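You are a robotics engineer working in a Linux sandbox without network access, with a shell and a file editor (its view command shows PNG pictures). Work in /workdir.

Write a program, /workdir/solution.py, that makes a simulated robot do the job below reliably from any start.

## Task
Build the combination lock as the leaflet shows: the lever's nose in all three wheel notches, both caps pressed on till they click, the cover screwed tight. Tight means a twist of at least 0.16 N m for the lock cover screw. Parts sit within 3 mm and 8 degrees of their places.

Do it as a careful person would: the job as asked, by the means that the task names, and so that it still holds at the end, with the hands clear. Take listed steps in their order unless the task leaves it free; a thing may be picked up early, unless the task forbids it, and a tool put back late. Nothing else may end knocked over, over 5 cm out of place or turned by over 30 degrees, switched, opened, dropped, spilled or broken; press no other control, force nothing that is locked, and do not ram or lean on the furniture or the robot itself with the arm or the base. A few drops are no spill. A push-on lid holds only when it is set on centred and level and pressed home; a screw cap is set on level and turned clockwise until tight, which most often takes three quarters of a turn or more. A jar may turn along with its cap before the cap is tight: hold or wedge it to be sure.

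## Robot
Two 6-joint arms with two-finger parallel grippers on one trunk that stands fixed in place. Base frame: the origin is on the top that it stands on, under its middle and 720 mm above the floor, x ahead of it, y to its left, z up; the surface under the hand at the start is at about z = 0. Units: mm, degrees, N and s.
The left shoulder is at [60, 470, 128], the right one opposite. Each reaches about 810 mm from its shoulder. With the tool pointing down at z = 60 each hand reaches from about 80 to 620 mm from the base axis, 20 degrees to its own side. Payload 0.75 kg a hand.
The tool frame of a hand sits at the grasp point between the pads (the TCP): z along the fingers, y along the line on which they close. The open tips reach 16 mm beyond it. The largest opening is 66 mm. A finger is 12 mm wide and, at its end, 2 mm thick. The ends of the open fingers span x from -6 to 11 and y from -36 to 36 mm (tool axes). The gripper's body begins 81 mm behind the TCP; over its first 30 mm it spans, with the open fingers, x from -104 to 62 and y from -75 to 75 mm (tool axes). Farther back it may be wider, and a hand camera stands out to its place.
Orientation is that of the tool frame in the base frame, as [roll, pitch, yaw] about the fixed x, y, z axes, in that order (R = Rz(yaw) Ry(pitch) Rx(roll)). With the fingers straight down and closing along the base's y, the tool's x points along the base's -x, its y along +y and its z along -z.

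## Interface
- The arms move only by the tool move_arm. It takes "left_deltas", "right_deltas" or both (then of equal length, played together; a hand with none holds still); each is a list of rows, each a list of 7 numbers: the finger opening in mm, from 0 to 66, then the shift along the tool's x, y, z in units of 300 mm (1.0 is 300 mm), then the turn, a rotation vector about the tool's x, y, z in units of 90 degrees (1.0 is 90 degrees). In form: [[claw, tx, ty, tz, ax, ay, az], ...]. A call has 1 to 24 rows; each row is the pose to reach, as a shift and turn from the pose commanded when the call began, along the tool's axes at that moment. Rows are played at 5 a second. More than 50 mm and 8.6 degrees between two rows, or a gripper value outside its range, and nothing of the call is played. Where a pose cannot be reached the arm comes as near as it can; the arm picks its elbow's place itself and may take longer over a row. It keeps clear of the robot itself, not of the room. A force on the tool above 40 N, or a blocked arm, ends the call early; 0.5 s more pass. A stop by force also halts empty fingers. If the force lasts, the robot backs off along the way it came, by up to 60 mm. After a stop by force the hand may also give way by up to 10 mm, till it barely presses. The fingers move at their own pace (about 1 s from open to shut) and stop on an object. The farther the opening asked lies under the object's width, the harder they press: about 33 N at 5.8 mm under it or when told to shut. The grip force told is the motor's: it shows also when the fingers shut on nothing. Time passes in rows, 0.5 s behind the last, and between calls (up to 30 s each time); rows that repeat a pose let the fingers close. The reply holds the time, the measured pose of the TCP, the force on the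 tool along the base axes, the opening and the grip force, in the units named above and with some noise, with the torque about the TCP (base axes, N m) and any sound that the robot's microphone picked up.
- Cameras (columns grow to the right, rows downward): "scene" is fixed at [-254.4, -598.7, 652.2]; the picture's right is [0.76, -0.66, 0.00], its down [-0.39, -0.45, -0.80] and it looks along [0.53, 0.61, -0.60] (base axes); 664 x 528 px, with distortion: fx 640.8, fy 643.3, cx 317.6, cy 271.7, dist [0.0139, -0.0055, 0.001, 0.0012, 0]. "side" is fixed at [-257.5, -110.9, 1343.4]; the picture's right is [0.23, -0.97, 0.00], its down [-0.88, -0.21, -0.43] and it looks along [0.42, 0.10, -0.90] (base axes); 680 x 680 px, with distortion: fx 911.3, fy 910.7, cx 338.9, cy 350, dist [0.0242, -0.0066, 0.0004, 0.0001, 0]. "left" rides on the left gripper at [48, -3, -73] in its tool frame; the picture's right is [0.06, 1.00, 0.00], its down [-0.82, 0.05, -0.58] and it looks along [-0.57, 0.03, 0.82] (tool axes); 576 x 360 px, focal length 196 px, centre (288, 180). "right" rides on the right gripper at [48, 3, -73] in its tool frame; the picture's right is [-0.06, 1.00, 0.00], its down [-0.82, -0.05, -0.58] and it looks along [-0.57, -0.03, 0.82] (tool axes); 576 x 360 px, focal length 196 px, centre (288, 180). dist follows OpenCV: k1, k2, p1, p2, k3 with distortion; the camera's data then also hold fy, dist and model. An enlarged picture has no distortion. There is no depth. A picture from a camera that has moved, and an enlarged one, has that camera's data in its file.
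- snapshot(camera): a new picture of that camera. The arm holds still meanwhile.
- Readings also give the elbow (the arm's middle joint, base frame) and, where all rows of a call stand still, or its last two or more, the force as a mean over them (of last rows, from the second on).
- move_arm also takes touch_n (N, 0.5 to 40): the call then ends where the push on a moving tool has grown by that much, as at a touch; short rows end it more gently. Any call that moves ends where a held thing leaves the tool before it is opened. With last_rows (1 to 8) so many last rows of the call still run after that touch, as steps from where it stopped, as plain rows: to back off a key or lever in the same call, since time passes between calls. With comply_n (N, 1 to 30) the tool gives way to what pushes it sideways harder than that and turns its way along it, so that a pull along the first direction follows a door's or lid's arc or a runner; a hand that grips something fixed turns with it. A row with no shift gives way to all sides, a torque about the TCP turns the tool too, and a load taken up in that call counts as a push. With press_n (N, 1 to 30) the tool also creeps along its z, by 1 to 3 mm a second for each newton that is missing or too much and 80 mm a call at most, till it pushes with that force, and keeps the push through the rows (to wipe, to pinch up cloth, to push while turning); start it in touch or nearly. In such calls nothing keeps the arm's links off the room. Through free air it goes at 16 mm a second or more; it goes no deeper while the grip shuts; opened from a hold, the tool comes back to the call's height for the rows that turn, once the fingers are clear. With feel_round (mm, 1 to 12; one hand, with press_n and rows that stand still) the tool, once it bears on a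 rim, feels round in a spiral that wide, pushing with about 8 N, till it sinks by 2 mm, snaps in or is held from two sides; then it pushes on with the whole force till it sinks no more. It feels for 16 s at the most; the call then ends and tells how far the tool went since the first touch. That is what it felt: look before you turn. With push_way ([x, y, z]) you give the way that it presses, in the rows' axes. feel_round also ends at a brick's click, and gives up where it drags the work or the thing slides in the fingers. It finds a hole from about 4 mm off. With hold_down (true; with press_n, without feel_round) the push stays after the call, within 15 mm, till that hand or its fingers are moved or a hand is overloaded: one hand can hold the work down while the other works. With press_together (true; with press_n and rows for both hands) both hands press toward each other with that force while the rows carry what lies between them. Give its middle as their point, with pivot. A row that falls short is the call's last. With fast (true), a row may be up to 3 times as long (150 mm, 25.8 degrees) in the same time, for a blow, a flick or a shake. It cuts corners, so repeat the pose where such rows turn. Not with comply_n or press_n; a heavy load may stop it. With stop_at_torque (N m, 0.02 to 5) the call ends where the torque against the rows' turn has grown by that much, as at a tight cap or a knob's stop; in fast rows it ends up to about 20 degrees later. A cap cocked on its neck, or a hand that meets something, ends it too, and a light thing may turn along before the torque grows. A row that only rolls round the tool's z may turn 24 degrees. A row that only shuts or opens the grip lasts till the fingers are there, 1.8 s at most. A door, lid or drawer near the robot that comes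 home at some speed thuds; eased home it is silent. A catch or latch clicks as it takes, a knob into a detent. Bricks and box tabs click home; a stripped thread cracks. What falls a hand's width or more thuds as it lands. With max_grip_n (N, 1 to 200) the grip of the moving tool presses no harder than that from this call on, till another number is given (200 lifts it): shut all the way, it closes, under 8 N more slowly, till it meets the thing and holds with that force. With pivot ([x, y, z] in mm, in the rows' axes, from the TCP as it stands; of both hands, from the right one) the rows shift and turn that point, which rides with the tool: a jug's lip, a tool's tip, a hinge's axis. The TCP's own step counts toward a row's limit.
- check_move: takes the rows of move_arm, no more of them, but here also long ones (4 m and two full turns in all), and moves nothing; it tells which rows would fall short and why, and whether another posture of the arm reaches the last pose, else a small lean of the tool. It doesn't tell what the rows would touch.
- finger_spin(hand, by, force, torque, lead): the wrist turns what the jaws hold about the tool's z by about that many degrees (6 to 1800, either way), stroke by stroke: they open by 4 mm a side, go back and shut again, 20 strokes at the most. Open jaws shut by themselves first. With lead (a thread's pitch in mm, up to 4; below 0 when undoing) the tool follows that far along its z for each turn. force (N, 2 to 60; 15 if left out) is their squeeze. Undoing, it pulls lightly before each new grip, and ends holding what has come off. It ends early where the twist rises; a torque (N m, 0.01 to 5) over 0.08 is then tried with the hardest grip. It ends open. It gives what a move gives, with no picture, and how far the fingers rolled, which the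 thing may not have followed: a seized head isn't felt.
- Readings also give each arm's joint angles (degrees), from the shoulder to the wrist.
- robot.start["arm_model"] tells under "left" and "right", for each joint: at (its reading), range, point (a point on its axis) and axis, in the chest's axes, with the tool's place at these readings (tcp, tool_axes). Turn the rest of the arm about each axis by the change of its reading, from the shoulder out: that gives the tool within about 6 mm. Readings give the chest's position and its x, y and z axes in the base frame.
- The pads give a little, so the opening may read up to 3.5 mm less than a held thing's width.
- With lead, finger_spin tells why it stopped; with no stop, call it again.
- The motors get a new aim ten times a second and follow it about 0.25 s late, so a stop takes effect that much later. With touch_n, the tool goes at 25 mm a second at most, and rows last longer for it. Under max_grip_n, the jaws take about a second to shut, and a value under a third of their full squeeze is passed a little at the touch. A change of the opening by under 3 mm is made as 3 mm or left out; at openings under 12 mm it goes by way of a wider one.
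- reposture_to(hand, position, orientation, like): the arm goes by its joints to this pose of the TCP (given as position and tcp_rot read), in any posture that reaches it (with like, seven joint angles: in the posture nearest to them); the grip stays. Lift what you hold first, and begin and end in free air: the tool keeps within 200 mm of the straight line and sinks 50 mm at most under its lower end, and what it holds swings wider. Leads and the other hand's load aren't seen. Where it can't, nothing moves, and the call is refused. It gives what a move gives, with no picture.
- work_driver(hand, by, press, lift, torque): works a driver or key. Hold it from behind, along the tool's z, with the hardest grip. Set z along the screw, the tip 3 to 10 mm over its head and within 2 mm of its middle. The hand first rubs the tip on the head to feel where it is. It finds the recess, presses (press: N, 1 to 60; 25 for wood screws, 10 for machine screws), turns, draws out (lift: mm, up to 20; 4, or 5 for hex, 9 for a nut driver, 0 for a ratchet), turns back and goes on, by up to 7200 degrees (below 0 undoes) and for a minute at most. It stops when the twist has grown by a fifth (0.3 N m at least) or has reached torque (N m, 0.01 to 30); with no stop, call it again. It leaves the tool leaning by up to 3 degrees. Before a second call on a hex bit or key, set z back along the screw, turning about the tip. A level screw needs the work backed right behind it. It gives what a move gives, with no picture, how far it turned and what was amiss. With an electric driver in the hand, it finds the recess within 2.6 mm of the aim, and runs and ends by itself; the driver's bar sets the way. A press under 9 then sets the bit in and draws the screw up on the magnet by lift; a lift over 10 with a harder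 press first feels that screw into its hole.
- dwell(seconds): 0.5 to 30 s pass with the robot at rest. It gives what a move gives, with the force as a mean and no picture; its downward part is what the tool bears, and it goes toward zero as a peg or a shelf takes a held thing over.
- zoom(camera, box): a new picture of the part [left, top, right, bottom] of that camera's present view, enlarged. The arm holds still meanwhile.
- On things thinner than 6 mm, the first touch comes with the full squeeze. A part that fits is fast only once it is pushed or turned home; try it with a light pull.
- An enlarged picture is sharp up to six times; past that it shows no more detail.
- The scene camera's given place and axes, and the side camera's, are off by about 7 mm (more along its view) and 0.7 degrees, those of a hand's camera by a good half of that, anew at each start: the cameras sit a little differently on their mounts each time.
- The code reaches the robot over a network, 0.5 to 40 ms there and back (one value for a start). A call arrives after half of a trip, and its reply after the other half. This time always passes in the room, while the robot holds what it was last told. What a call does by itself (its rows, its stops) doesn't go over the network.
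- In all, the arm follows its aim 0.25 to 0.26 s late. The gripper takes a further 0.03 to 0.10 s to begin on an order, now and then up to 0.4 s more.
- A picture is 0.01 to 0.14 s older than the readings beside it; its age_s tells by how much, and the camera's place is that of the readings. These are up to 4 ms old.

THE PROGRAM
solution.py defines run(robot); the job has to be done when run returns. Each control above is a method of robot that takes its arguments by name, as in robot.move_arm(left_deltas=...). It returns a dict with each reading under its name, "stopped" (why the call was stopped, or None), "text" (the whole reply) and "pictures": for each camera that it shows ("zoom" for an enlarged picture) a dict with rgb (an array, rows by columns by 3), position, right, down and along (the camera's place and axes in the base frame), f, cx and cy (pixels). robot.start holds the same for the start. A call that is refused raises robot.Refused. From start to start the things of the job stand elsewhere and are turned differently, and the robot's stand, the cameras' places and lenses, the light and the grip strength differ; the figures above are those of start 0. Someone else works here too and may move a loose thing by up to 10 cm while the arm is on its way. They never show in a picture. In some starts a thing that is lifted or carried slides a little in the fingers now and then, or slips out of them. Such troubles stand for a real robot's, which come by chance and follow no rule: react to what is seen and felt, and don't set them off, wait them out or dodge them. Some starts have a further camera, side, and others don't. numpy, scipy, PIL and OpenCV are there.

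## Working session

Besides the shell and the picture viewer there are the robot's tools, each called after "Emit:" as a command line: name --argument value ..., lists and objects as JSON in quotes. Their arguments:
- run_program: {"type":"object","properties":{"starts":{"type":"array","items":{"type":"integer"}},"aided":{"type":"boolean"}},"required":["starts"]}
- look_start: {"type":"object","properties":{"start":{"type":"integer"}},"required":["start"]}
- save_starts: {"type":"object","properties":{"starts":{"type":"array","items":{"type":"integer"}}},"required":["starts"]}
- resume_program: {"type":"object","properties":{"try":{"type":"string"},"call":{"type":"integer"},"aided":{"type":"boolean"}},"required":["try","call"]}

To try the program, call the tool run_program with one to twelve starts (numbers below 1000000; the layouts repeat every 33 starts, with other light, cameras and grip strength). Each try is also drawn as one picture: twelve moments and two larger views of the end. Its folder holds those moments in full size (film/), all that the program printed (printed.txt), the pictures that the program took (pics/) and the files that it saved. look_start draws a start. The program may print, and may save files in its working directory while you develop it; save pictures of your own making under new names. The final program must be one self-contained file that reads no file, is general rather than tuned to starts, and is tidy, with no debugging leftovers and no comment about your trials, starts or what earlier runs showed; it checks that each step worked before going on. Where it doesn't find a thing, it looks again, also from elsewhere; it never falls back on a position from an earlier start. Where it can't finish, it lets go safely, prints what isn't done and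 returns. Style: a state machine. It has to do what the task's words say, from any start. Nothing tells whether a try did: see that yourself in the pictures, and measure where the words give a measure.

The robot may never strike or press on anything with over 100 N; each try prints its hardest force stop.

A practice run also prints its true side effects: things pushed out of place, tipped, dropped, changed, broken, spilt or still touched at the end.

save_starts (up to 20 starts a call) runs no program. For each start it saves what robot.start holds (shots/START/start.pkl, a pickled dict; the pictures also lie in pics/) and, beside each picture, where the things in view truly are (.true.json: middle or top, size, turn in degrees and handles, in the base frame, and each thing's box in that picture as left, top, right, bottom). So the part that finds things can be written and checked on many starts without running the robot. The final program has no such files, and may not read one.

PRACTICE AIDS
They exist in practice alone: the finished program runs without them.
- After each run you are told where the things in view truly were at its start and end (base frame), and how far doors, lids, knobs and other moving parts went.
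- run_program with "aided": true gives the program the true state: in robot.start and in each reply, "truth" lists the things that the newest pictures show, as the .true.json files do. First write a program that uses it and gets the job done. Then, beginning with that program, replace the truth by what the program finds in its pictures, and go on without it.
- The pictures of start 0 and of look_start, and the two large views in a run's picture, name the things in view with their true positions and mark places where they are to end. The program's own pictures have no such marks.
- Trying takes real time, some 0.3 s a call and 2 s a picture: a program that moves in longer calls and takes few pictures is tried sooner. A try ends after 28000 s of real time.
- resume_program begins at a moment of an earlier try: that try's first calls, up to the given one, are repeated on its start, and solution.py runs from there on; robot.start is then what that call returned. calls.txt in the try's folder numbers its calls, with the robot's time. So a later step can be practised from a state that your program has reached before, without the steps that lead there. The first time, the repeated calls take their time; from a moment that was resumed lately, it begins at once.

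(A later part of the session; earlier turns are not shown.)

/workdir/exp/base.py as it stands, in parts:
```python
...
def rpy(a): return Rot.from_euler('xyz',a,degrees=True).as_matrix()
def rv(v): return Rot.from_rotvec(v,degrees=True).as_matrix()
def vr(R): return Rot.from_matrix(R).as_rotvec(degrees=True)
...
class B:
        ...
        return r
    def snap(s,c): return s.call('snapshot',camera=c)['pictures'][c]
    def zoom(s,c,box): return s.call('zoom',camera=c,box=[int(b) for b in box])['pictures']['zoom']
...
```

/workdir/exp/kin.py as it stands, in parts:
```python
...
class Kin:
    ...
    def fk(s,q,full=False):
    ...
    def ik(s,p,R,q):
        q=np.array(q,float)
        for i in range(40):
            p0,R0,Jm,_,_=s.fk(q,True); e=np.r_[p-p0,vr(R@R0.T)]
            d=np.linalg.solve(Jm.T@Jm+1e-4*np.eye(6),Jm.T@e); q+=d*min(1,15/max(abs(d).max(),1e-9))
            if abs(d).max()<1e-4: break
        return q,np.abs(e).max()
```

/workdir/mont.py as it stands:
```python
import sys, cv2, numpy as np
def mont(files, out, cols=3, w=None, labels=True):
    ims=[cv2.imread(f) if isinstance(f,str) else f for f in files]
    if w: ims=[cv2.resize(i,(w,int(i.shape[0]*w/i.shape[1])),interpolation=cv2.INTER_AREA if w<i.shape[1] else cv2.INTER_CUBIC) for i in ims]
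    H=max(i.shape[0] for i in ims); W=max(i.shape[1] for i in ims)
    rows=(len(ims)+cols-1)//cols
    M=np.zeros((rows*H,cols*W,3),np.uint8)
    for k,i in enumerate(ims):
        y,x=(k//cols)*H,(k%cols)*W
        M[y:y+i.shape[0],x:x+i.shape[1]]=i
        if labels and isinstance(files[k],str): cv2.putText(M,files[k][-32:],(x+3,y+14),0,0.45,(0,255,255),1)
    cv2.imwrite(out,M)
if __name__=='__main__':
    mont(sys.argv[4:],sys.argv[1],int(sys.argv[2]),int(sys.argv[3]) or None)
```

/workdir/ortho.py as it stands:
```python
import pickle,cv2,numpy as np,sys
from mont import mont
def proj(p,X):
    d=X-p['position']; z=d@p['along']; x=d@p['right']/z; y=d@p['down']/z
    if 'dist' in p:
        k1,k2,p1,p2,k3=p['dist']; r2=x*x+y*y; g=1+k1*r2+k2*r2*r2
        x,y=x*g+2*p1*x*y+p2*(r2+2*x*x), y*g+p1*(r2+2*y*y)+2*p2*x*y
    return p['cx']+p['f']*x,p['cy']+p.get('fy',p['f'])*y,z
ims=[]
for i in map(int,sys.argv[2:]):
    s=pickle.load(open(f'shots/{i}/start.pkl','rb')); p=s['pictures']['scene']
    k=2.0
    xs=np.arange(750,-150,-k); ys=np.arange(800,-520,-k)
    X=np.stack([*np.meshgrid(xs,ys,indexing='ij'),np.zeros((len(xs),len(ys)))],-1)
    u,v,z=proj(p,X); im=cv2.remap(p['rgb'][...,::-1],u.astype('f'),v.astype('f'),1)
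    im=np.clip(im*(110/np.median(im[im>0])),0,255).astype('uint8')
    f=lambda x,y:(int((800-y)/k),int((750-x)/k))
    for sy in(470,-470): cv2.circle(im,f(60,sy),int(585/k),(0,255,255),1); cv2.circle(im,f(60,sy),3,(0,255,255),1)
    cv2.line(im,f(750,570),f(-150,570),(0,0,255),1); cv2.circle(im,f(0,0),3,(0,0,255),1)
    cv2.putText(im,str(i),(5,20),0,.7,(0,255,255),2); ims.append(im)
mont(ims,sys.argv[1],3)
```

View /workdir/pics/m1.png

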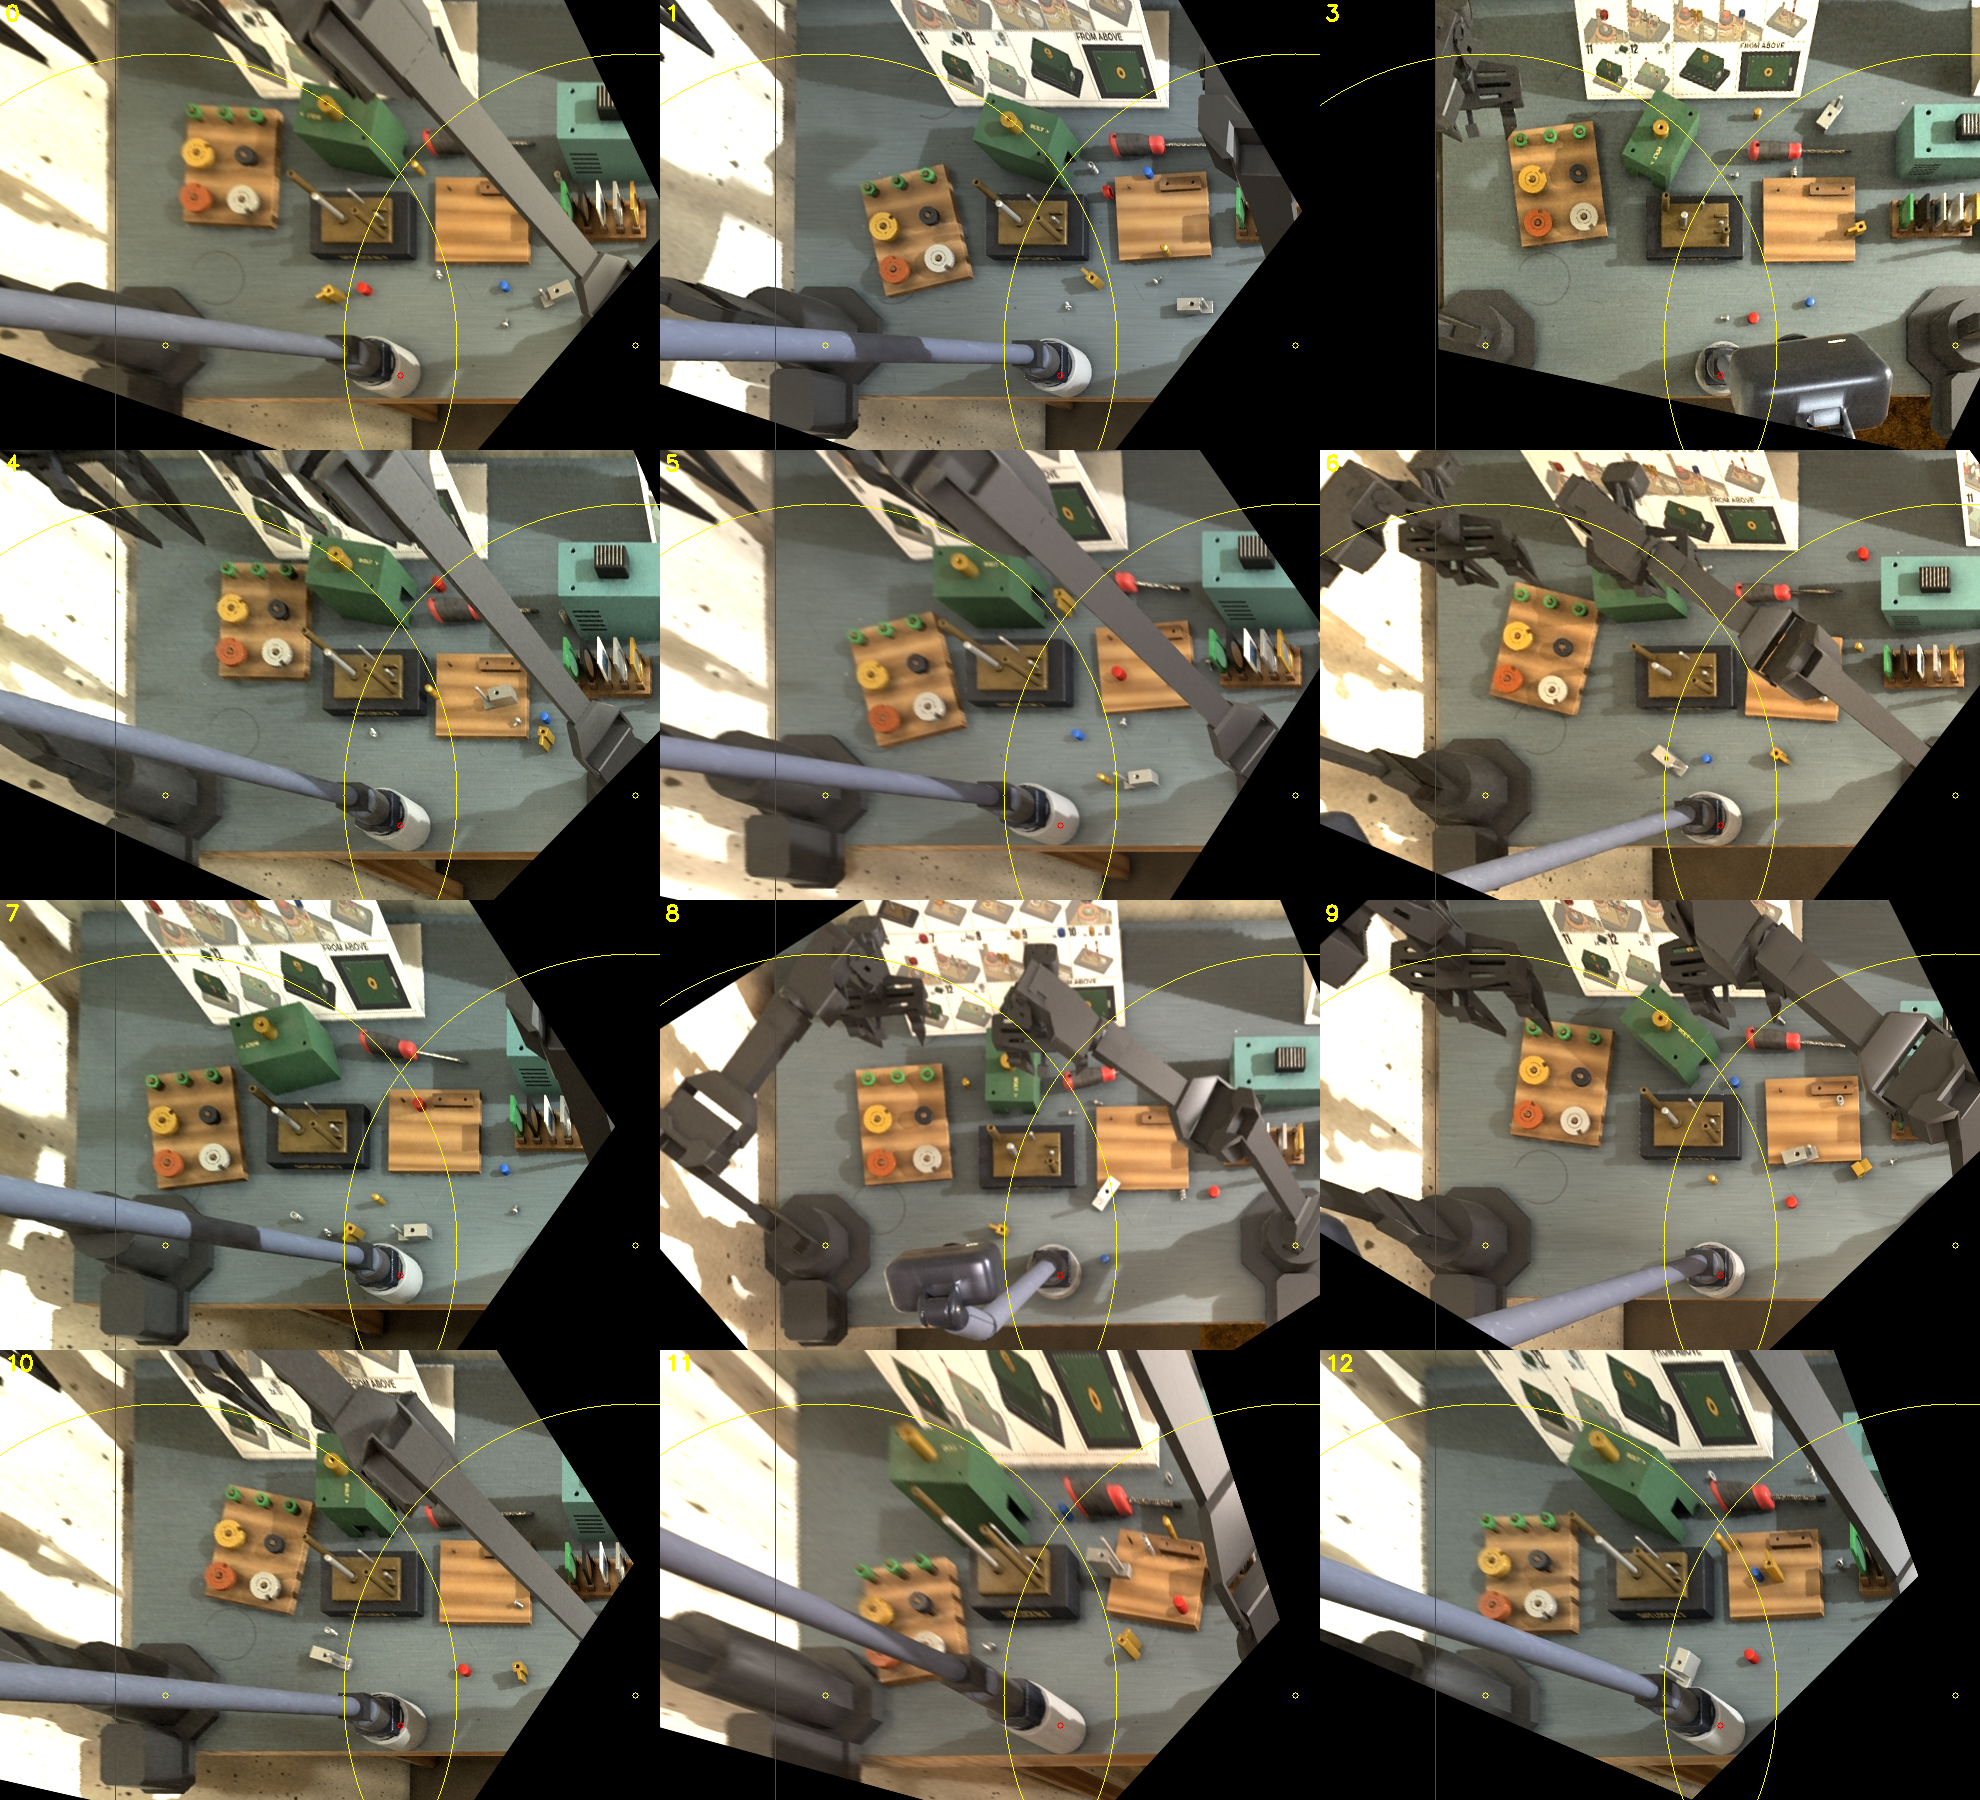

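View /workdir/pics/m2.png

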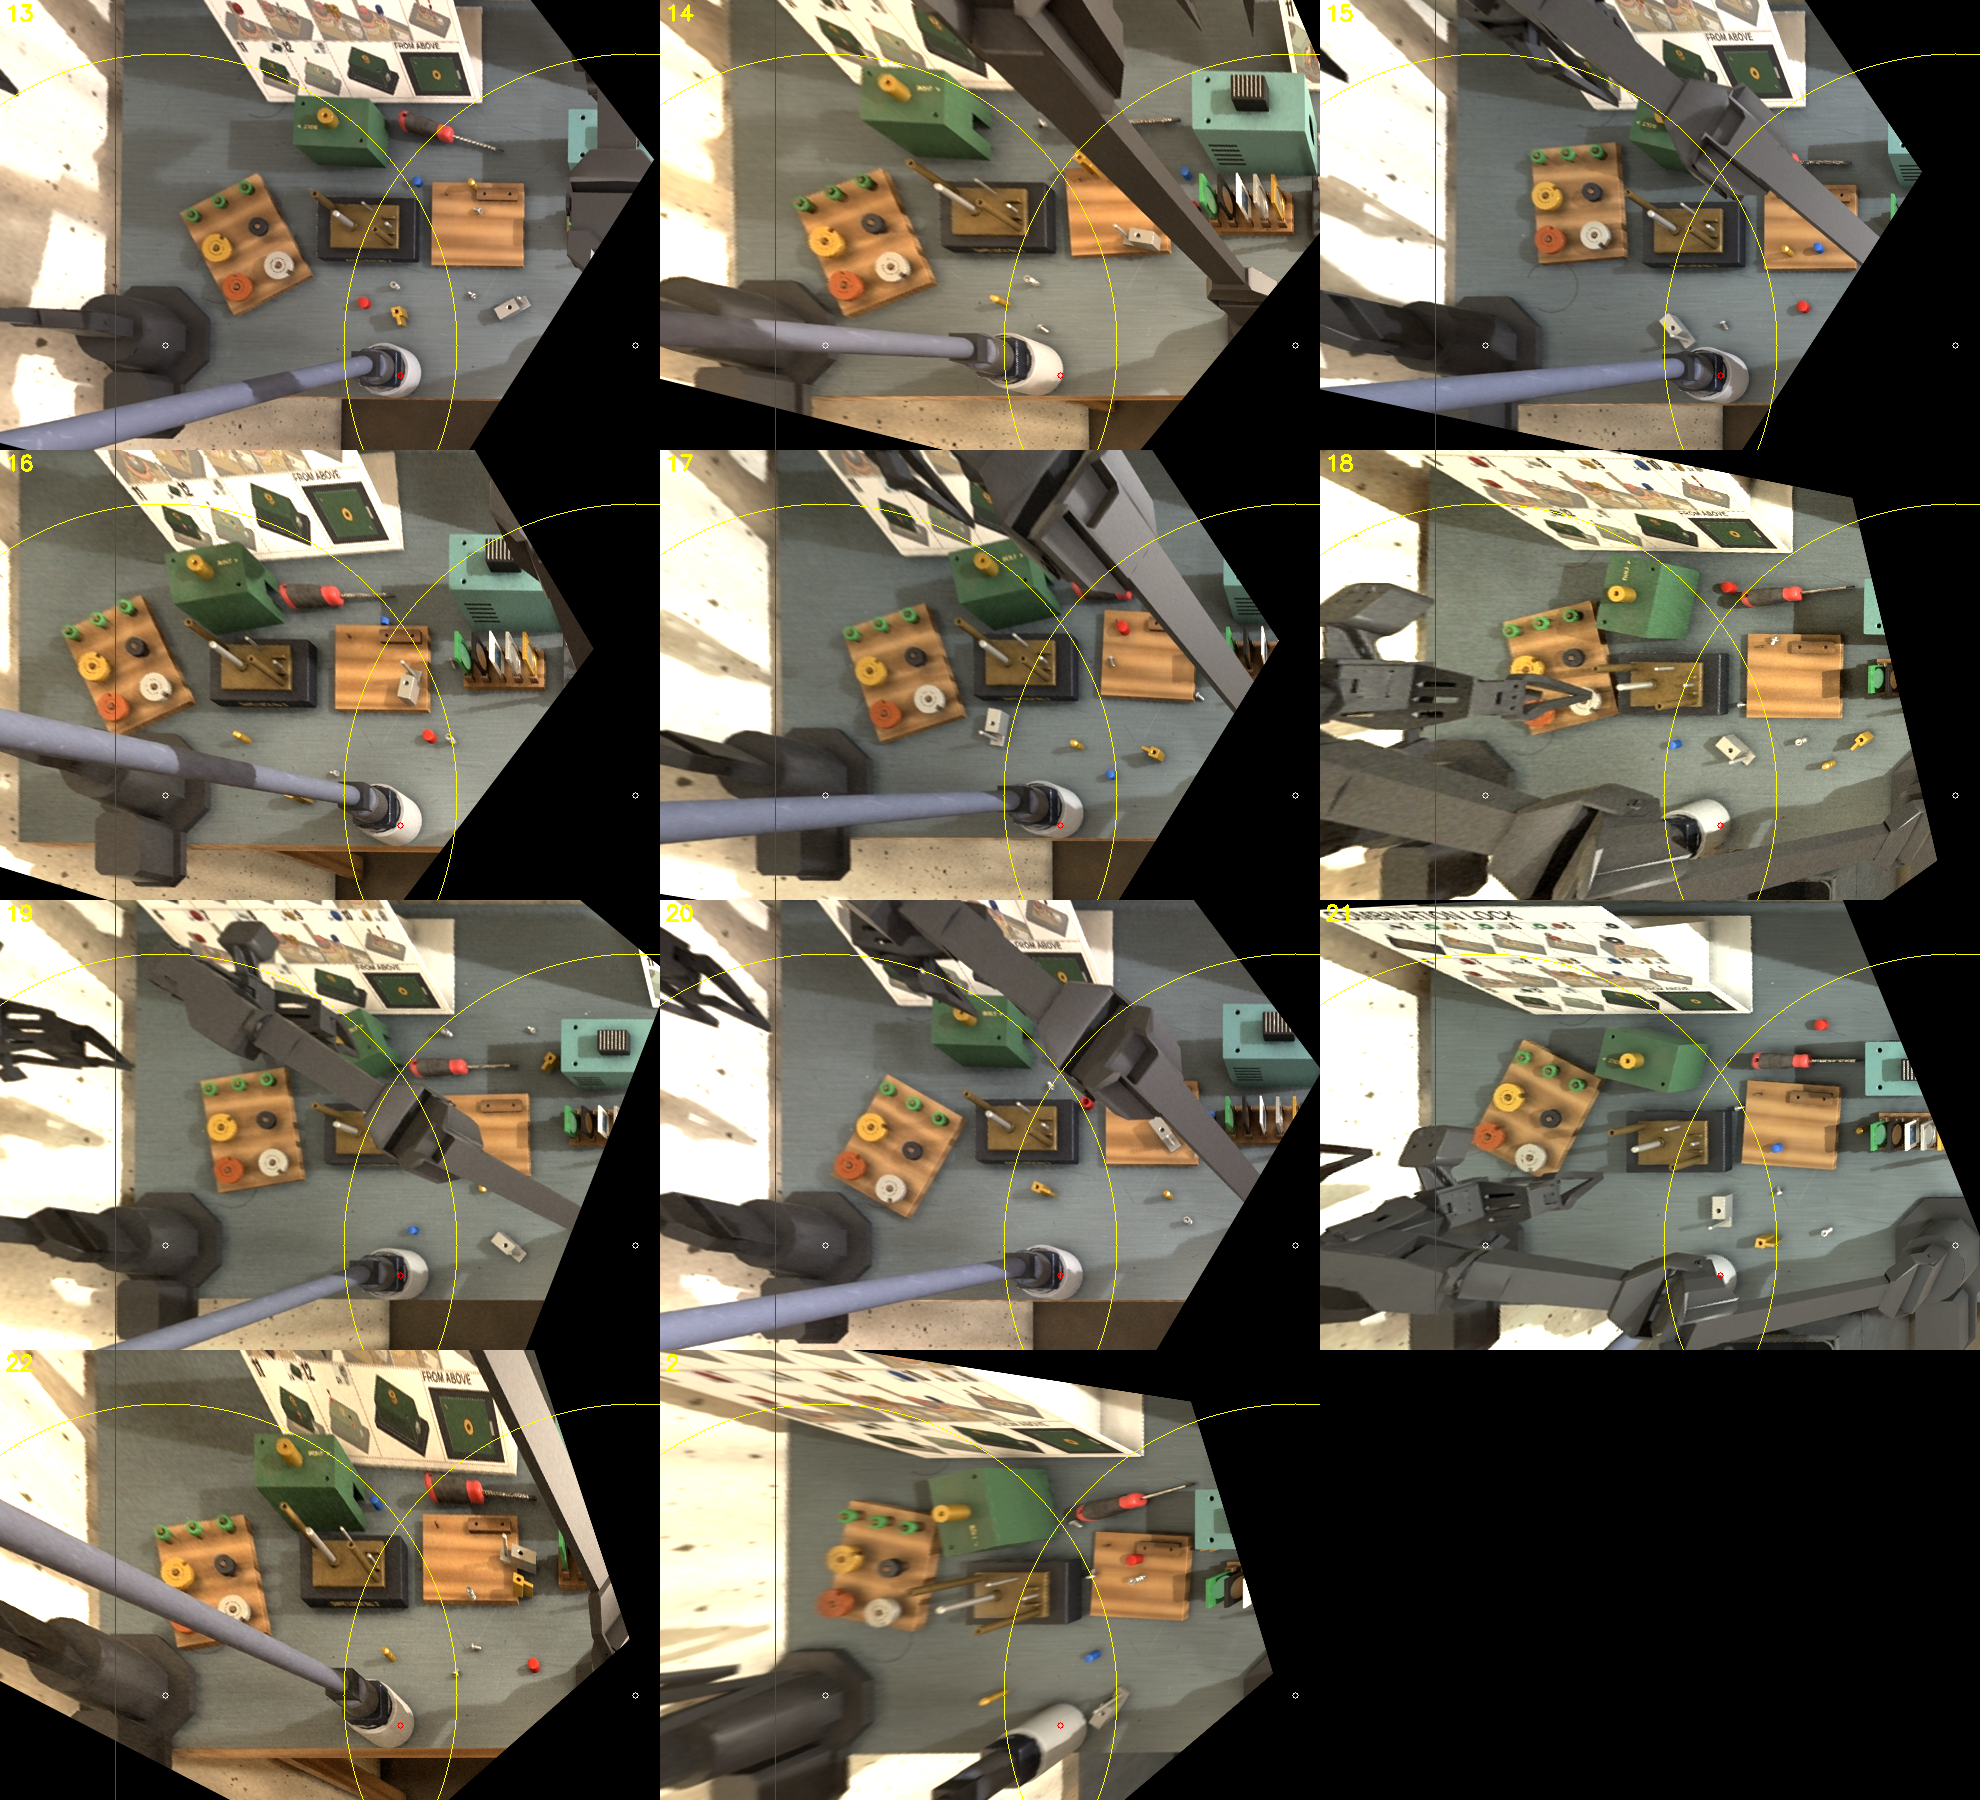

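```bash
cd /workdir
cat > sfm.py <<'EOF'
import sys,pickle,glob,json,cv2,numpy as np
exec(open('exp/base.py').read()); exec(open('exp/kin.py').read())
from scipy.sparse import coo_matrix, diags
from scipy.sparse.linalg import spsolve
from scipy.sparse.csgraph import connected_components
def load(run):
    L=pickle.load(open(run+'/log.pkl','rb'))
    files=[f for f in sorted(glob.glob(run+'/pics/*.png'),key=lambda f:int(f.split('/')[-1].split('_')[0])) if '/000_' not in f]
    V=[];k=0
    for i,(n,kw,r) in enumerate(L):
        if n in('snapshot','zoom'):
            p=list(r['pictures'].values())[0]
            V.append(dict(file=files[k],cam=kw['camera'],C=np.array(p['position']),R=np.array([p['right'],p['down'],p['along']]).T,f=p['f'],c=np.array([p['cx'],p['cy']]),r=r,i=i,kind=n)); k+=1
    return L,V
if __name__=='__main__':
    run=sys.argv[1]; L,V=load(run)
    sift=cv2.SIFT_create(2500,contrastThreshold=0.012)
    for v in V:
        u,_,w=np.linalg.svd(v['R']); v['R']=u@w
        im=cv2.imread(v['file']); g=cv2.cvtColor(im,6)
        m=np.full(g.shape,255,np.uint8)
        cv2.fillPoly(m,[np.array([[0,145],[120,145],[236,122],[240,150],[155,360],[0,360]]),np.array([[576,170],[480,165],[362,130],[355,160],[435,360],[576,360]])],0)
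        k=0.7; d=v['R'][:,2]; ctr=v['C'][:2]+np.clip(d[:2]*0.5/max(-d[2],.4)*v['C'][2],-150,150)
        N=1000; o=ctr-k*N/2
        A=np.array([[0,k,o[0]],[k,0,o[1]],[0,0,8.]]); A[:,2]-=v['C']
        H=np.array([[v['f'],0,v['c'][0]-.5],[0,v['f'],v['c'][1]-.5],[0,0,1]])@v['R'].T@A
        w=cv2.warpPerspective(g,H,(N,N),flags=cv2.INTER_CUBIC|cv2.WARP_INVERSE_MAP); mm=cv2.warpPerspective(m,H,(N,N),flags=cv2.WARP_INVERSE_MAP)
        w=np.clip(255*(w/255.)**0.6,0,255).astype('uint8')
        kp,des=sift.detectAndCompute(w,cv2.erode(mm,np.ones((15,15))))
        P=np.array([[*p.pt,1] for p in kp]); uv=P@H.T; ok=uv[:,2]>0
        v['uv']=(uv[:,:2]/uv[:,2:]+.5)[ok]; v['xy']=(P@A.T+v['C'])[ok,:2]; v['des']=np.sqrt(des/des.sum(1,keepdims=True))[ok]; v['ang']=np.array([p.angle for p in kp])[ok]
    off=np.cumsum([0]+[len(v['uv']) for v in V]); E=[]
    for i,a in enumerate(V):
        for j in range(i):
            b=V[j]
            if np.linalg.norm(a['C']-b['C'])>330: continue
            S=a['des']@b['des'].T; D=np.linalg.norm(a['xy'][:,None]-b['xy'][None],axis=2); S[D>70]=0
            m=S.argmax(1); s1=S.max(1); mut=S.argmax(0)[m]==np.arange(len(m)); S[np.arange(len(m)),m]=0; s2=S.max(1)
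            ok=np.where(mut&(s1>0.88)&((1-s1)<0.7*(1-s2))&(abs((a['ang']-b['ang'][m]+180)%360-180)<25))[0]
            if len(ok)<12: continue
            Hh,inl=cv2.findHomography(a['xy'][ok],b['xy'][m[ok]],cv2.RANSAC,4.0)
            if inl is None or inl.sum()<12: continue
            ok=ok[inl.ravel()>0]; E+=list(zip(off[i]+ok,off[j]+m[ok]))
    E=np.array(E); n,lab=connected_components(coo_matrix((np.ones(len(E)),E.T),shape=(off[-1],)*2),directed=False)
    vi=np.repeat(np.arange(len(V)),np.diff(off)); uv=np.vstack([v['uv'] for v in V]); xy=np.vstack([v['xy'] for v in V])
    cnt=np.bincount(lab); keep=cnt[lab]>=4
    vi,uv,xy,lab=vi[keep],uv[keep],xy[keep],np.unique(lab[keep],return_inverse=True)[1]
    M=lab.max()+1; X=np.c_[np.bincount(lab,xy[:,0])/np.bincount(lab),np.bincount(lab,xy[:,1])/np.bincount(lab),np.full(M,8.)]
    C=np.array([v['C'] for v in V]); R=np.array([v['R'] for v in V]); C0=C.copy(); R0=R.copy(); N=len(V); f=V[0]['f']; X0=X.copy()
    print(M,len(lab))
    for it in range(40):
        d=X[lab]-C[vi]; c=np.einsum('nji,nj->ni',R[vi],d); e=uv-(f*c[:,:2]/c[:,2:]+[288,180])
        sc=max(0.4,20*0.7**it); w=1/(1+(e**2).sum(1)/sc**2)
        Jc=np.zeros((len(c),2,3)); Jc[:,0,0]=Jc[:,1,1]=f/c[:,2]; Jc[:,:,2]=-f*c[:,:2]/c[:,2:]**2
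        JX=np.einsum('nak,njk->naj',Jc,R[vi]); JR=np.radians(np.cross(JX,d[:,None,:]))
        Jm=np.concatenate([-JX,JR,JX],2)*np.sqrt(w)[:,None,None]
        cols=np.c_[vi[:,None]*6+np.arange(6),6*N+lab[:,None]*3+np.arange(3)]
        A=coo_matrix((Jm.ravel(),(np.repeat(np.arange(2*len(c)),9),np.repeat(cols,2,0).ravel())),shape=(2*len(c),6*N+3*M)).tocsr()
        pw=np.r_[np.tile([1e-3]*3+[1e-3]*3,N),np.tile([1e-6,1e-6,1e-3 if it<15 else 1e-5],M)]
        pe=np.r_[np.c_[C0-C,Rot.from_matrix(R0@R.transpose(0,2,1)).as_rotvec(degrees=True)].ravel(),(X0-X).ravel()]
        Hs=(A.T@A+diags(pw)).tocsr(); g=A.T@(e*np.sqrt(w)[:,None]).ravel()+pw*pe
        Hcc=Hs[:6*N,:6*N].toarray(); Hcp=Hs[:6*N,6*N:]; Hp=Hs[6*N:,6*N:].tobsr((3,3)); Hp.data[:]=np.linalg.inv(Hp.data)
        Y=Hcp@Hp; Sc=Hcc-(Y@Hcp.T).toarray(); dc=np.linalg.solve(Sc,g[:6*N]-Y@g[6*N:]); dp=Hp@(g[6*N:]-Hcp.T@dc)
        dc=dc.reshape(N,6); C+=dc[:,:3]; R=Rot.from_rotvec(dc[:,3:],degrees=True).as_matrix()@R; X+=np.clip(dp.reshape(M,3),-20,20)
    print('med err',np.median(np.linalg.norm(e,axis=1)),'inl',(w>.3).mean())
    for i,v in enumerate(V): v.update(Ct=C[i],Rt=R[i],n=int(w[vi==i].sum())); [v.pop(k) for k in('des','ang','xy','uv')]
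    pickle.dump((V,X,np.bincount(lab,w),vi,lab,uv,w),open(run+'/sfm.pkl','wb'))
    for v in V[::4]: print(v['cam'],v['n'],v['C'],v['Ct']-v['C'],vr(v['Rt']@v['R'].T),vr(v['R'].T@v['Rt']))
EOF
time python3 sfm.py runs/005_start0
```

```text
1788 15601
med err 0.4454080410186313 inl 0.5793859367989231
left 48 [258.3 286.4 205.2] [ 5.25  4.05 -1.88] [-1.48  1.95  0.41] [2.15 1.2  0.33]
left 46 [369.3 289.4 249.6] [-4.06  0.47 -3.94] [-1.7   2.25  0.19] [-0.77 -2.11 -1.71]
left 56 [188.9 292.1 248.7] [-4.78 -1.85  0.15] [-1.29  2.19  0.08] [-0.1  -1.56 -2.  ]
left 82 [331.1 118.4 256.7] [ 6.67  2.7  -0.96] [-1.47  2.21 -0.07] [ 2.65 -0.14  0.01]
left 36 [179.5 265.2 233.7] [-6.71  0.32 -0.26] [-0.74  2.65  0.23] [-0.75 -2.01 -1.73]
left 16 [309.  235.7 173. ] [-7.74  1.17 -2.49] [-1.09  1.95  0.61] [-0.79 -0.52 -2.11]
left 81 [256.9 225.8 249.8] [ 5.17  0.22 -0.94] [-1.47  2.21  0.18] [ 2.57 -0.45 -0.55]
left 46 [379.3  31.5 295.6] [ 8.76  7.43 -1.05] [-1.16  2.14 -0.57] [1.84 1.01 1.36]
left 52 [191.7 279.9 246.5] [4.69 2.58 0.06] [-1.51  2.11  0.18] [2.54 0.56 0.06]
left 74 [288.8 168.4 190.5] [ 5.96  4.16 -1.37] [-1.34  2.17  0.39] [2.27 1.17 0.34]
left 69 [351.2 174.4 282.9] [ 1.23 -0.59 -1.87] [-1.55  2.33 -0.12] [ 1.02 -2.2  -1.39]
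left 73 [273.1  64.1 258.4] [ 2.55 -0.25  1.28] [-0.91  2.36  0.01] [ 1.8  -0.83 -1.58]
right 67 [ 360.2 -355.2  278.7] [ 7.16  0.09 -2.77] [0.74 0.4  2.11] [-0.8   1.25 -1.72]
right 139 [ 272.3 -262.8  272.4] [ 3.31 -4.45 -2.06] [0.12 0.9  2.17] [ 0.43  1.92 -1.3 ]
right 134 [ 154.7 -212.9  242. ] [-1.63 -4.55 -1.  ] [-0.98  1.06  2.01] [ 1.46  1.18 -1.61]
right 109 [249.7 -35.1 204.5] [ 0.74 -3.81 -4.72] [-0.33  1.17  2.27] [ 1.01  1.84 -1.49]
right 107 [ 108.4 -259.8  235.4] [-5.72 -3.41  1.11] [-0.34  1.52  2.07] [ 1.42  0.6  -2.09]
right 160 [ 202.3 -204.8  284.7] [-3.16 -2.74  0.62] [0.52 1.3  2.02] [ 1.31  1.   -1.82]
right 152 [203.1 -30.3 301.7] [ 2.8  -2.03 -3.62] [-0.36  1.12  2.63] [ 0.88  2.15 -1.7 ]
right 71 [ 224.8 -261.3  251.6] [-3.38 -1.54  0.24] [0.16 1.5  2.12] [ 1.34  0.67 -2.13]
right 57 [ 348.4 -154.2  263.4] [-2.78  4.84 -4.27] [0.58 1.92 2.26] [ 0.21  0.18 -3.01]
right 90 [149.9 -98.1 286.5] [-5.55  1.48 -1.12] [-0.14  1.9   2.25] [ 0.95 -0.08 -2.79]
right 92 [ 270.9 -177.4  257.9] [-2.55  4.62 -2.04] [0.67 1.56 2.1 ] [ 0.06 -0.15 -2.7 ]
real	2m27.329s
user	4m23.112s
sys	0m5.234s
```

```bash
cd /workdir; (OMP_NUM_THREADS=1 OPENBLAS_NUM_THREADS=1 python3 sfm.py runs/005_start2 >/dev/null &  OMP_NUM_THREADS=1 OPENBLAS_NUM_THREADS=1 python3 sfm.py runs/005_start4 > /dev/null; wait); cat > kfit.py <<'EOF'
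import sys
from sfm import *
from scipy.optimize import least_squares
def prep(run):
    L=pickle.load(open(run+'/log.pkl','rb')); V,X,cnt,vi,lab,uv,w=pickle.load(open(run+'/sfm.pkl','rb'))
    K={h:Kin(L[0][2],h) for h in('left','right')}
    for v in V:
        h=v['cam']; r=v['r']; p,R=np.array(r[h+'_position']),rpy(r[h+'_tcp_rot']); q0=np.array(r[h+'_joint angles'])[J]
        v['q'],_=K[h].ik(p,R,q0); v['dq']=v['q']-q0; v['mc']=R.T@(v['C']-p); v['mR']=R.T@v['R']
        v['prev']=np.array(L[v['i']-2][2][h+'_joint angles'])[J]
    return L,V,X,cnt,K,vi,lab,uv,w
def grav(K,q):
    p,R,Jm,A,P=K.fk(q,True)
    com=[None,(P[1]+P[2])/2,(P[2]+P[3])/2,(P[3]+P[4])/2,(P[4]+P[5])/2,p-R[:,2]*90]; m=[0,.8,.4,.3,.2,.6]
    return np.array([sum(A[j]@np.cross(com[k]-P[j],[0,0,-9.81e-3*m[k]]) for k in range(max(j,1),6)) for j in range(6)])
if __name__=='__main__':
  for run in sys.argv[1:]:
    L,V,X,cnt,K,vi,lab,uv,w=prep(run)
    good=cnt>5; 
    P=X[good]; best=0
    rng=np.random.default_rng(0)
    for t in range(4000):
        a,b,c=P[rng.choice(len(P),3,False)]; n=np.cross(b-a,c-a); n/=np.linalg.norm(n); n*=np.sign(n[2]); s=(abs((P-a)@n)<0.7).sum()
        if s>best and n[2]>.98: best=s;nn=n;aa=a
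    print(run,'plane',nn,aa@nn,best,len(P)); print(np.histogram((P-aa)@nn,np.arange(-15.5,25))[0])
    for h in K:
        W=[v for v in V if v['cam']==h and v['n']>25]
        mc=np.mean([v['mc'] for v in W],0); mR=Rot.from_matrix([v['mR'] for v in W]).mean().as_matrix()
        G=np.array([grav(K[h],v['q']) for v in W]); S=np.array([np.sign(v['q']-v['prev']) for v in W])
        print(h,len(W),mc,'dq',np.std([v['dq'] for v in W],0),np.mean([v['dq'] for v in W],0))
        def res(x,mode):
            out=[]
            for v,g,s in zip(W,G,S):
                q=v['q']+x[:6]+(x[19:25]*g if mode>0 else 0)+(x[25:31]*s if mode>1 else 0)
                p,R=K[h].fk(q); C=p+R@(mc+x[6:9]); Rc=R@rv(x[9:12])@mR
                Q=rv(x[12:15]); Ct=(1+x[18]/100)*Q@(v['Ct']-[250,0,0])+[250,0,0]+x[15:18]
                out.append(np.r_[Ct-C,4*vr(Q@v['Rt']@Rc.T)])
            return np.r_[np.ravel(out),x*0.03,x[9:12]*1]
        for mode in range(3):
            s=least_squares(res,np.zeros(31),args=(mode,),loss='soft_l1'); e=s.fun[:-34].reshape(-1,6); x=s.x
            print(mode,'mad',1.48*np.median(abs(e),0)/[1,1,1,4,4,4],'off',x[:6],'mount',x[6:12],'gauge',x[12:19],'plane',np.degrees(rv(x[12:15])@nn)[:2],x[19:25] if mode else '',x[25:] if mode>1 else '')
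EOF
python3 kfit.py runs/005_start0 runs/005_start2 runs/005_start4
```

```text
Traceback (most recent call last):
  File "/workdir/kfit.py", line 18, in <module>
    L,V,X,cnt,K,vi,lab,uv,w=prep(run)
                            ~~~~^^^^^
  File "/workdir/kfit.py", line 8, in prep
    h=v['cam']; r=v['r']; p,R=np.array(r[h+'_position']),rpy(r[h+'_tcp_rot']); q0=np.array(r[h+'_joint angles'])[J]
                                       ~^^^^^^^^^^^^^^^
KeyError: 'left_position'
```

```bash
cd /workdir; sed -i "s/h=v\['cam'\]; r=v\['r'\];/h=v['cam']; r=L[v['i']-1][2];/" kfit.py; python3 kfit.py runs/005_start0 runs/005_start2 runs/005_start4
```

```text
Traceback (most recent call last):
  File "/workdir/kfit.py", line 18, in <module>
    L,V,X,cnt,K,vi,lab,uv,w=prep(run)
                            ~~~~^^^^^
  File "/workdir/kfit.py", line 10, in prep
    v['prev']=np.array(L[v['i']-2][2][h+'_joint angles'])[J]
                       ~~~~~~~~~~~~~~^^^^^^^^^^^^^^^^^^^
KeyError: 'left_joint angles'
```

```bash
cd /workdir; sed -i "s/v\['prev'\]=.*/v['prev']=np.array([x[2] for x in L[:v['i']-1] if 'left_position' in x[2]][-1][h+'_joint angles'])[J]/" kfit.py; python3 kfit.py runs/005_start0 runs/005_start2 runs/005_start4
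```

```text
runs/005_start0 plane [0.01 0.01 1.  ] 1.0885322956042063 78 407
[ 0  0  0  0  0  0  0  0  0  0  0  0  0  0  4 74  7  6  3  9  9  6  5  6 15 20 17  1  8  4 10  9 10  4  5  1  9 20 25  7]
left 42 [ 47.89  -2.83 -73.  ] dq [0.03 0.05 0.08 0.04 0.06 0.05] [-0.02 -0.    0.01 -0.01 -0.02 -0.  ]
0 mad [0.38 0.31 0.34 0.06 0.06 0.06] off [-0.44 -0.22 -0.04  1.52  0.56 -0.92] mount [-3.75 -5.31 -0.38  0.17 -0.08  0.  ] gauge [ 0.47 -1.1  -0.37  2.02 -1.08  2.46 -0.34] plane [-0.3   0.04]  
1 mad [0.38 0.27 0.24 0.06 0.07 0.05] off [-0.48 -0.11 -0.29  1.53  0.51 -0.93] mount [-3.76 -5.32 -0.34  0.17 -0.08  0.  ] gauge [ 0.45 -1.1  -0.34  2.43 -1.2   2.37 -0.35] plane [-0.31  0.07] [-0.   -0.01  0.07  0.08 -0.11  0.16] 
2 mad [0.38 0.26 0.25 0.06 0.07 0.05] off [-0.48 -0.13 -0.27  1.53  0.52 -0.93] mount [-3.76 -5.32 -0.36  0.18 -0.07  0.  ] gauge [ 0.45 -1.1  -0.34  2.41 -1.16  2.45 -0.35] plane [-0.3   0.07] [ 0.   -0.01  0.07  0.05 -0.16 -0.02] [ 0.   -0.   -0.01 -0.   -0.01  0.01]
right 45 [ 48.01   3.33 -73.3 ] dq [0.04 0.04 0.06 0.05 0.04 0.04] [-0.03  0.03 -0.02  0.01 -0.01 -0.04]
0 mad [0.26 0.25 0.27 0.05 0.06 0.04] off [-0.03  0.53  0.17  1.1  -0.69 -2.36] mount [ 2.59 -2.71  1.25  0.41  0.19 -0.  ] gauge [ 0.37 -0.34  0.02  1.49  2.16 -0.81 -0.5 ] plane [0.45 0.15]  
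1 mad [0.27 0.26 0.27 0.05 0.05 0.04] off [-0.03  0.56  0.24  1.1  -0.69 -2.36] mount [ 2.59 -2.71  1.44  0.4   0.19 -0.  ] gauge [ 0.37 -0.34  0.02  1.48  2.19 -1.05 -0.5 ] plane [0.45 0.15] [-0.   -0.   -0.02  0.05  0.28  0.48] 
2 mad [0.25 0.26 0.3  0.05 0.06 0.04] off [-0.02  0.56  0.24  1.1  -0.68 -2.35] mount [ 2.6  -2.7   1.51  0.4   0.19 -0.  ] gauge [ 0.37 -0.34  0.02  1.44  2.29 -1.19 -0.47] plane [0.46 0.15] [ 0.   -0.   -0.03  0.07  0.29  0.44] [ 0.    0.01  0.02  0.    0.   -0.01]
runs/005_start2 plane [ 0.07 -0.18  0.98] 77.69440174942945 44 286
[ 0  0  2  1  4 12  5  2  7  4  9  3  2  4 10 36  5  3  0  1  0  0  0  0  0  1  0  0  2  0  0  0  1  0  0  1  1  0  1  0]
left 43 [ 47.69  -2.8  -73.02] dq [0.04 0.04 0.06 0.04 0.05 0.05] [ 0.   -0.01  0.01  0.   -0.01 -0.  ]
0 mad [0.32 0.43 0.42 0.09 0.13 0.05] off [-0.12  0.56  0.02 -1.06  3.04  0.43] mount [ 4.91  0.39 -1.15 -0.22  0.36 -0.  ] gauge [ 0.02 -0.72  0.03 -1.52  3.96 -0.96  0.64] plane [  3.52 -10.33]  
1 mad [0.32 0.46 0.31 0.09 0.1  0.04] off [-0.15  0.67  0.33 -1.06  3.    0.42] mount [ 4.93  0.38 -0.52 -0.21  0.36 -0.  ] gauge [ 0.03 -0.7   0.05 -1.36  3.91 -1.97  0.65] plane [  3.55 -10.33] [-0.   -0.01 -0.09  0.42  0.48 -0.11] 
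2 mad [0.34 0.46 0.34 0.08 0.11 0.04] off [-0.17  0.67  0.38 -1.06  3.02  0.42] mount [ 4.92  0.4  -0.53 -0.21  0.36 -0.  ] gauge [ 0.02 -0.72  0.07 -1.16  3.97 -1.83  0.67] plane [  3.54 -10.32] [-0.   -0.02 -0.11  0.46  0.52 -0.13] [0.01 0.02 0.01 0.01 0.01 0.02]
right 41 [ 47.4    3.04 -73.33] dq [0.04 0.04 0.05 0.04 0.05 0.04] [ 0.01  0.02 -0.01 -0.01 -0.01 -0.01]
0 mad [0.35 0.46 0.38 0.09 0.1  0.05] off [ 0.41  0.17  0.02 -0.74  1.41  3.4 ] mount [ 3.97 -1.09 -3.42 -0.04  0.1   0.  ] gauge [ 0.07 -0.74 -0.22 -0.34  1.69  1.34  0.74] plane [  3.46 -10.4 ]  
1 mad [0.39 0.46 0.31 0.1  0.1  0.05] off [ 0.38  0.21  0.27 -0.74  1.4   3.39] mount [ 3.97 -1.09 -3.1  -0.05  0.11  0.  ] gauge [ 0.07 -0.73 -0.25 -0.09  1.6   0.88  0.73] plane [  3.47 -10.39] [-0.   -0.   -0.08  0.21  0.31 -0.02] 
2 mad [0.46 0.51 0.3  0.09 0.1  0.05] off [ 0.38  0.21  0.24 -0.74  1.4   3.39] mount [ 3.97 -1.1  -3.15 -0.05  0.11  0.  ] gauge [ 0.06 -0.73 -0.25 -0.05  1.55  0.93  0.71] plane [  3.46 -10.39] [-0.   -0.   -0.07  0.28  0.3   0.  ] [-0.   -0.01 -0.01  0.01 -0.    0.01]
runs/005_start4 plane [ 0.05 -0.01  1.  ] 8.01132887617535 46 380
[ 0  0  0  0  0  0  0  0  0  0  0  0  0  0  4 43  3  4  2  3  4  3  4  7 10 20 10 12  5  5 11 15  8  3  4  3  4  8 31 10]
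left 43 [ 47.89  -2.82 -73.03] dq [0.04 0.05 0.06 0.03 0.05 0.05] [-0.01  0.02 -0.01 -0.01 -0.   -0.  ]
0 mad [0.24 0.38 0.26 0.08 0.08 0.04] off [ 1.88  0.53 -0.69 -0.04 -3.33  2.61] mount [ 1.86 -1.72  2.93 -0.39  0.37 -0.  ] gauge [ -0.79  -2.56   0.02   6.47 -16.14   3.61  -1.86] plane [0.16 0.03]  
1 mad [0.23 0.36 0.23 0.09 0.09 0.04] off [ 1.88  0.63 -0.99 -0.03 -3.38  2.61] mount [ 1.86 -1.73  3.04 -0.38  0.36 -0.  ] gauge [ -0.82  -2.57   0.01   6.52 -16.41   3.44  -1.86] plane [0.15 0.06] [-0.   -0.01  0.09  0.07 -0.07 -0.65] 
2 mad [0.25 0.35 0.22 0.08 0.09 0.04] off [ 1.88  0.62 -0.94 -0.03 -3.37  2.6 ] mount [ 1.85 -1.73  3.01 -0.38  0.36 -0.  ] gauge [ -0.82  -2.57   0.01   6.52 -16.36   3.54  -1.86] plane [0.15 0.06] [-0.   -0.01  0.08  0.07 -0.07 -0.63] [ 0.01  0.   -0.01 -0.   -0.   -0.  ]
right 44 [ 48.02   3.29 -73.32] dq [0.04 0.05 0.07 0.04 0.06 0.04] [-0.01  0.02  0.01 -0.   -0.03 -0.02]
0 mad [0.35 0.3  0.2  0.08 0.05 0.06] off [ 2.47  0.16  0.12 -4.85  1.02 -0.92] mount [ 0.58 -5.01 -2.21  0.12 -0.35  0.  ] gauge [-0.49 -2.64  2.71 -2.88 -9.4   4.97 -2.  ] plane [ 0.1 -0.2]  
1 mad [0.31 0.28 0.19 0.08 0.05 0.06] off [ 2.47  0.08  0.37 -4.86  1.06 -0.91] mount [ 0.6  -4.99 -2.18  0.12 -0.35  0.  ] gauge [-0.52 -2.63  2.71 -2.98 -9.66  4.82 -1.98] plane [ 0.11 -0.17] [-0.    0.01 -0.07  0.01  0.11 -0.27] 
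2 mad [0.3  0.29 0.2  0.07 0.05 0.06] off [ 2.47  0.1   0.36 -4.88  1.07 -0.91] mount [ 0.61 -4.99 -2.11  0.12 -0.35  0.  ] gauge [-0.54 -2.64  2.71 -2.89 -9.66  4.56 -1.94] plane [ 0.1  -0.15] [-0.    0.01 -0.07 -0.03  0.09 -0.21] [-0.    0.01  0.02 -0.01 -0.   -0.01]
```

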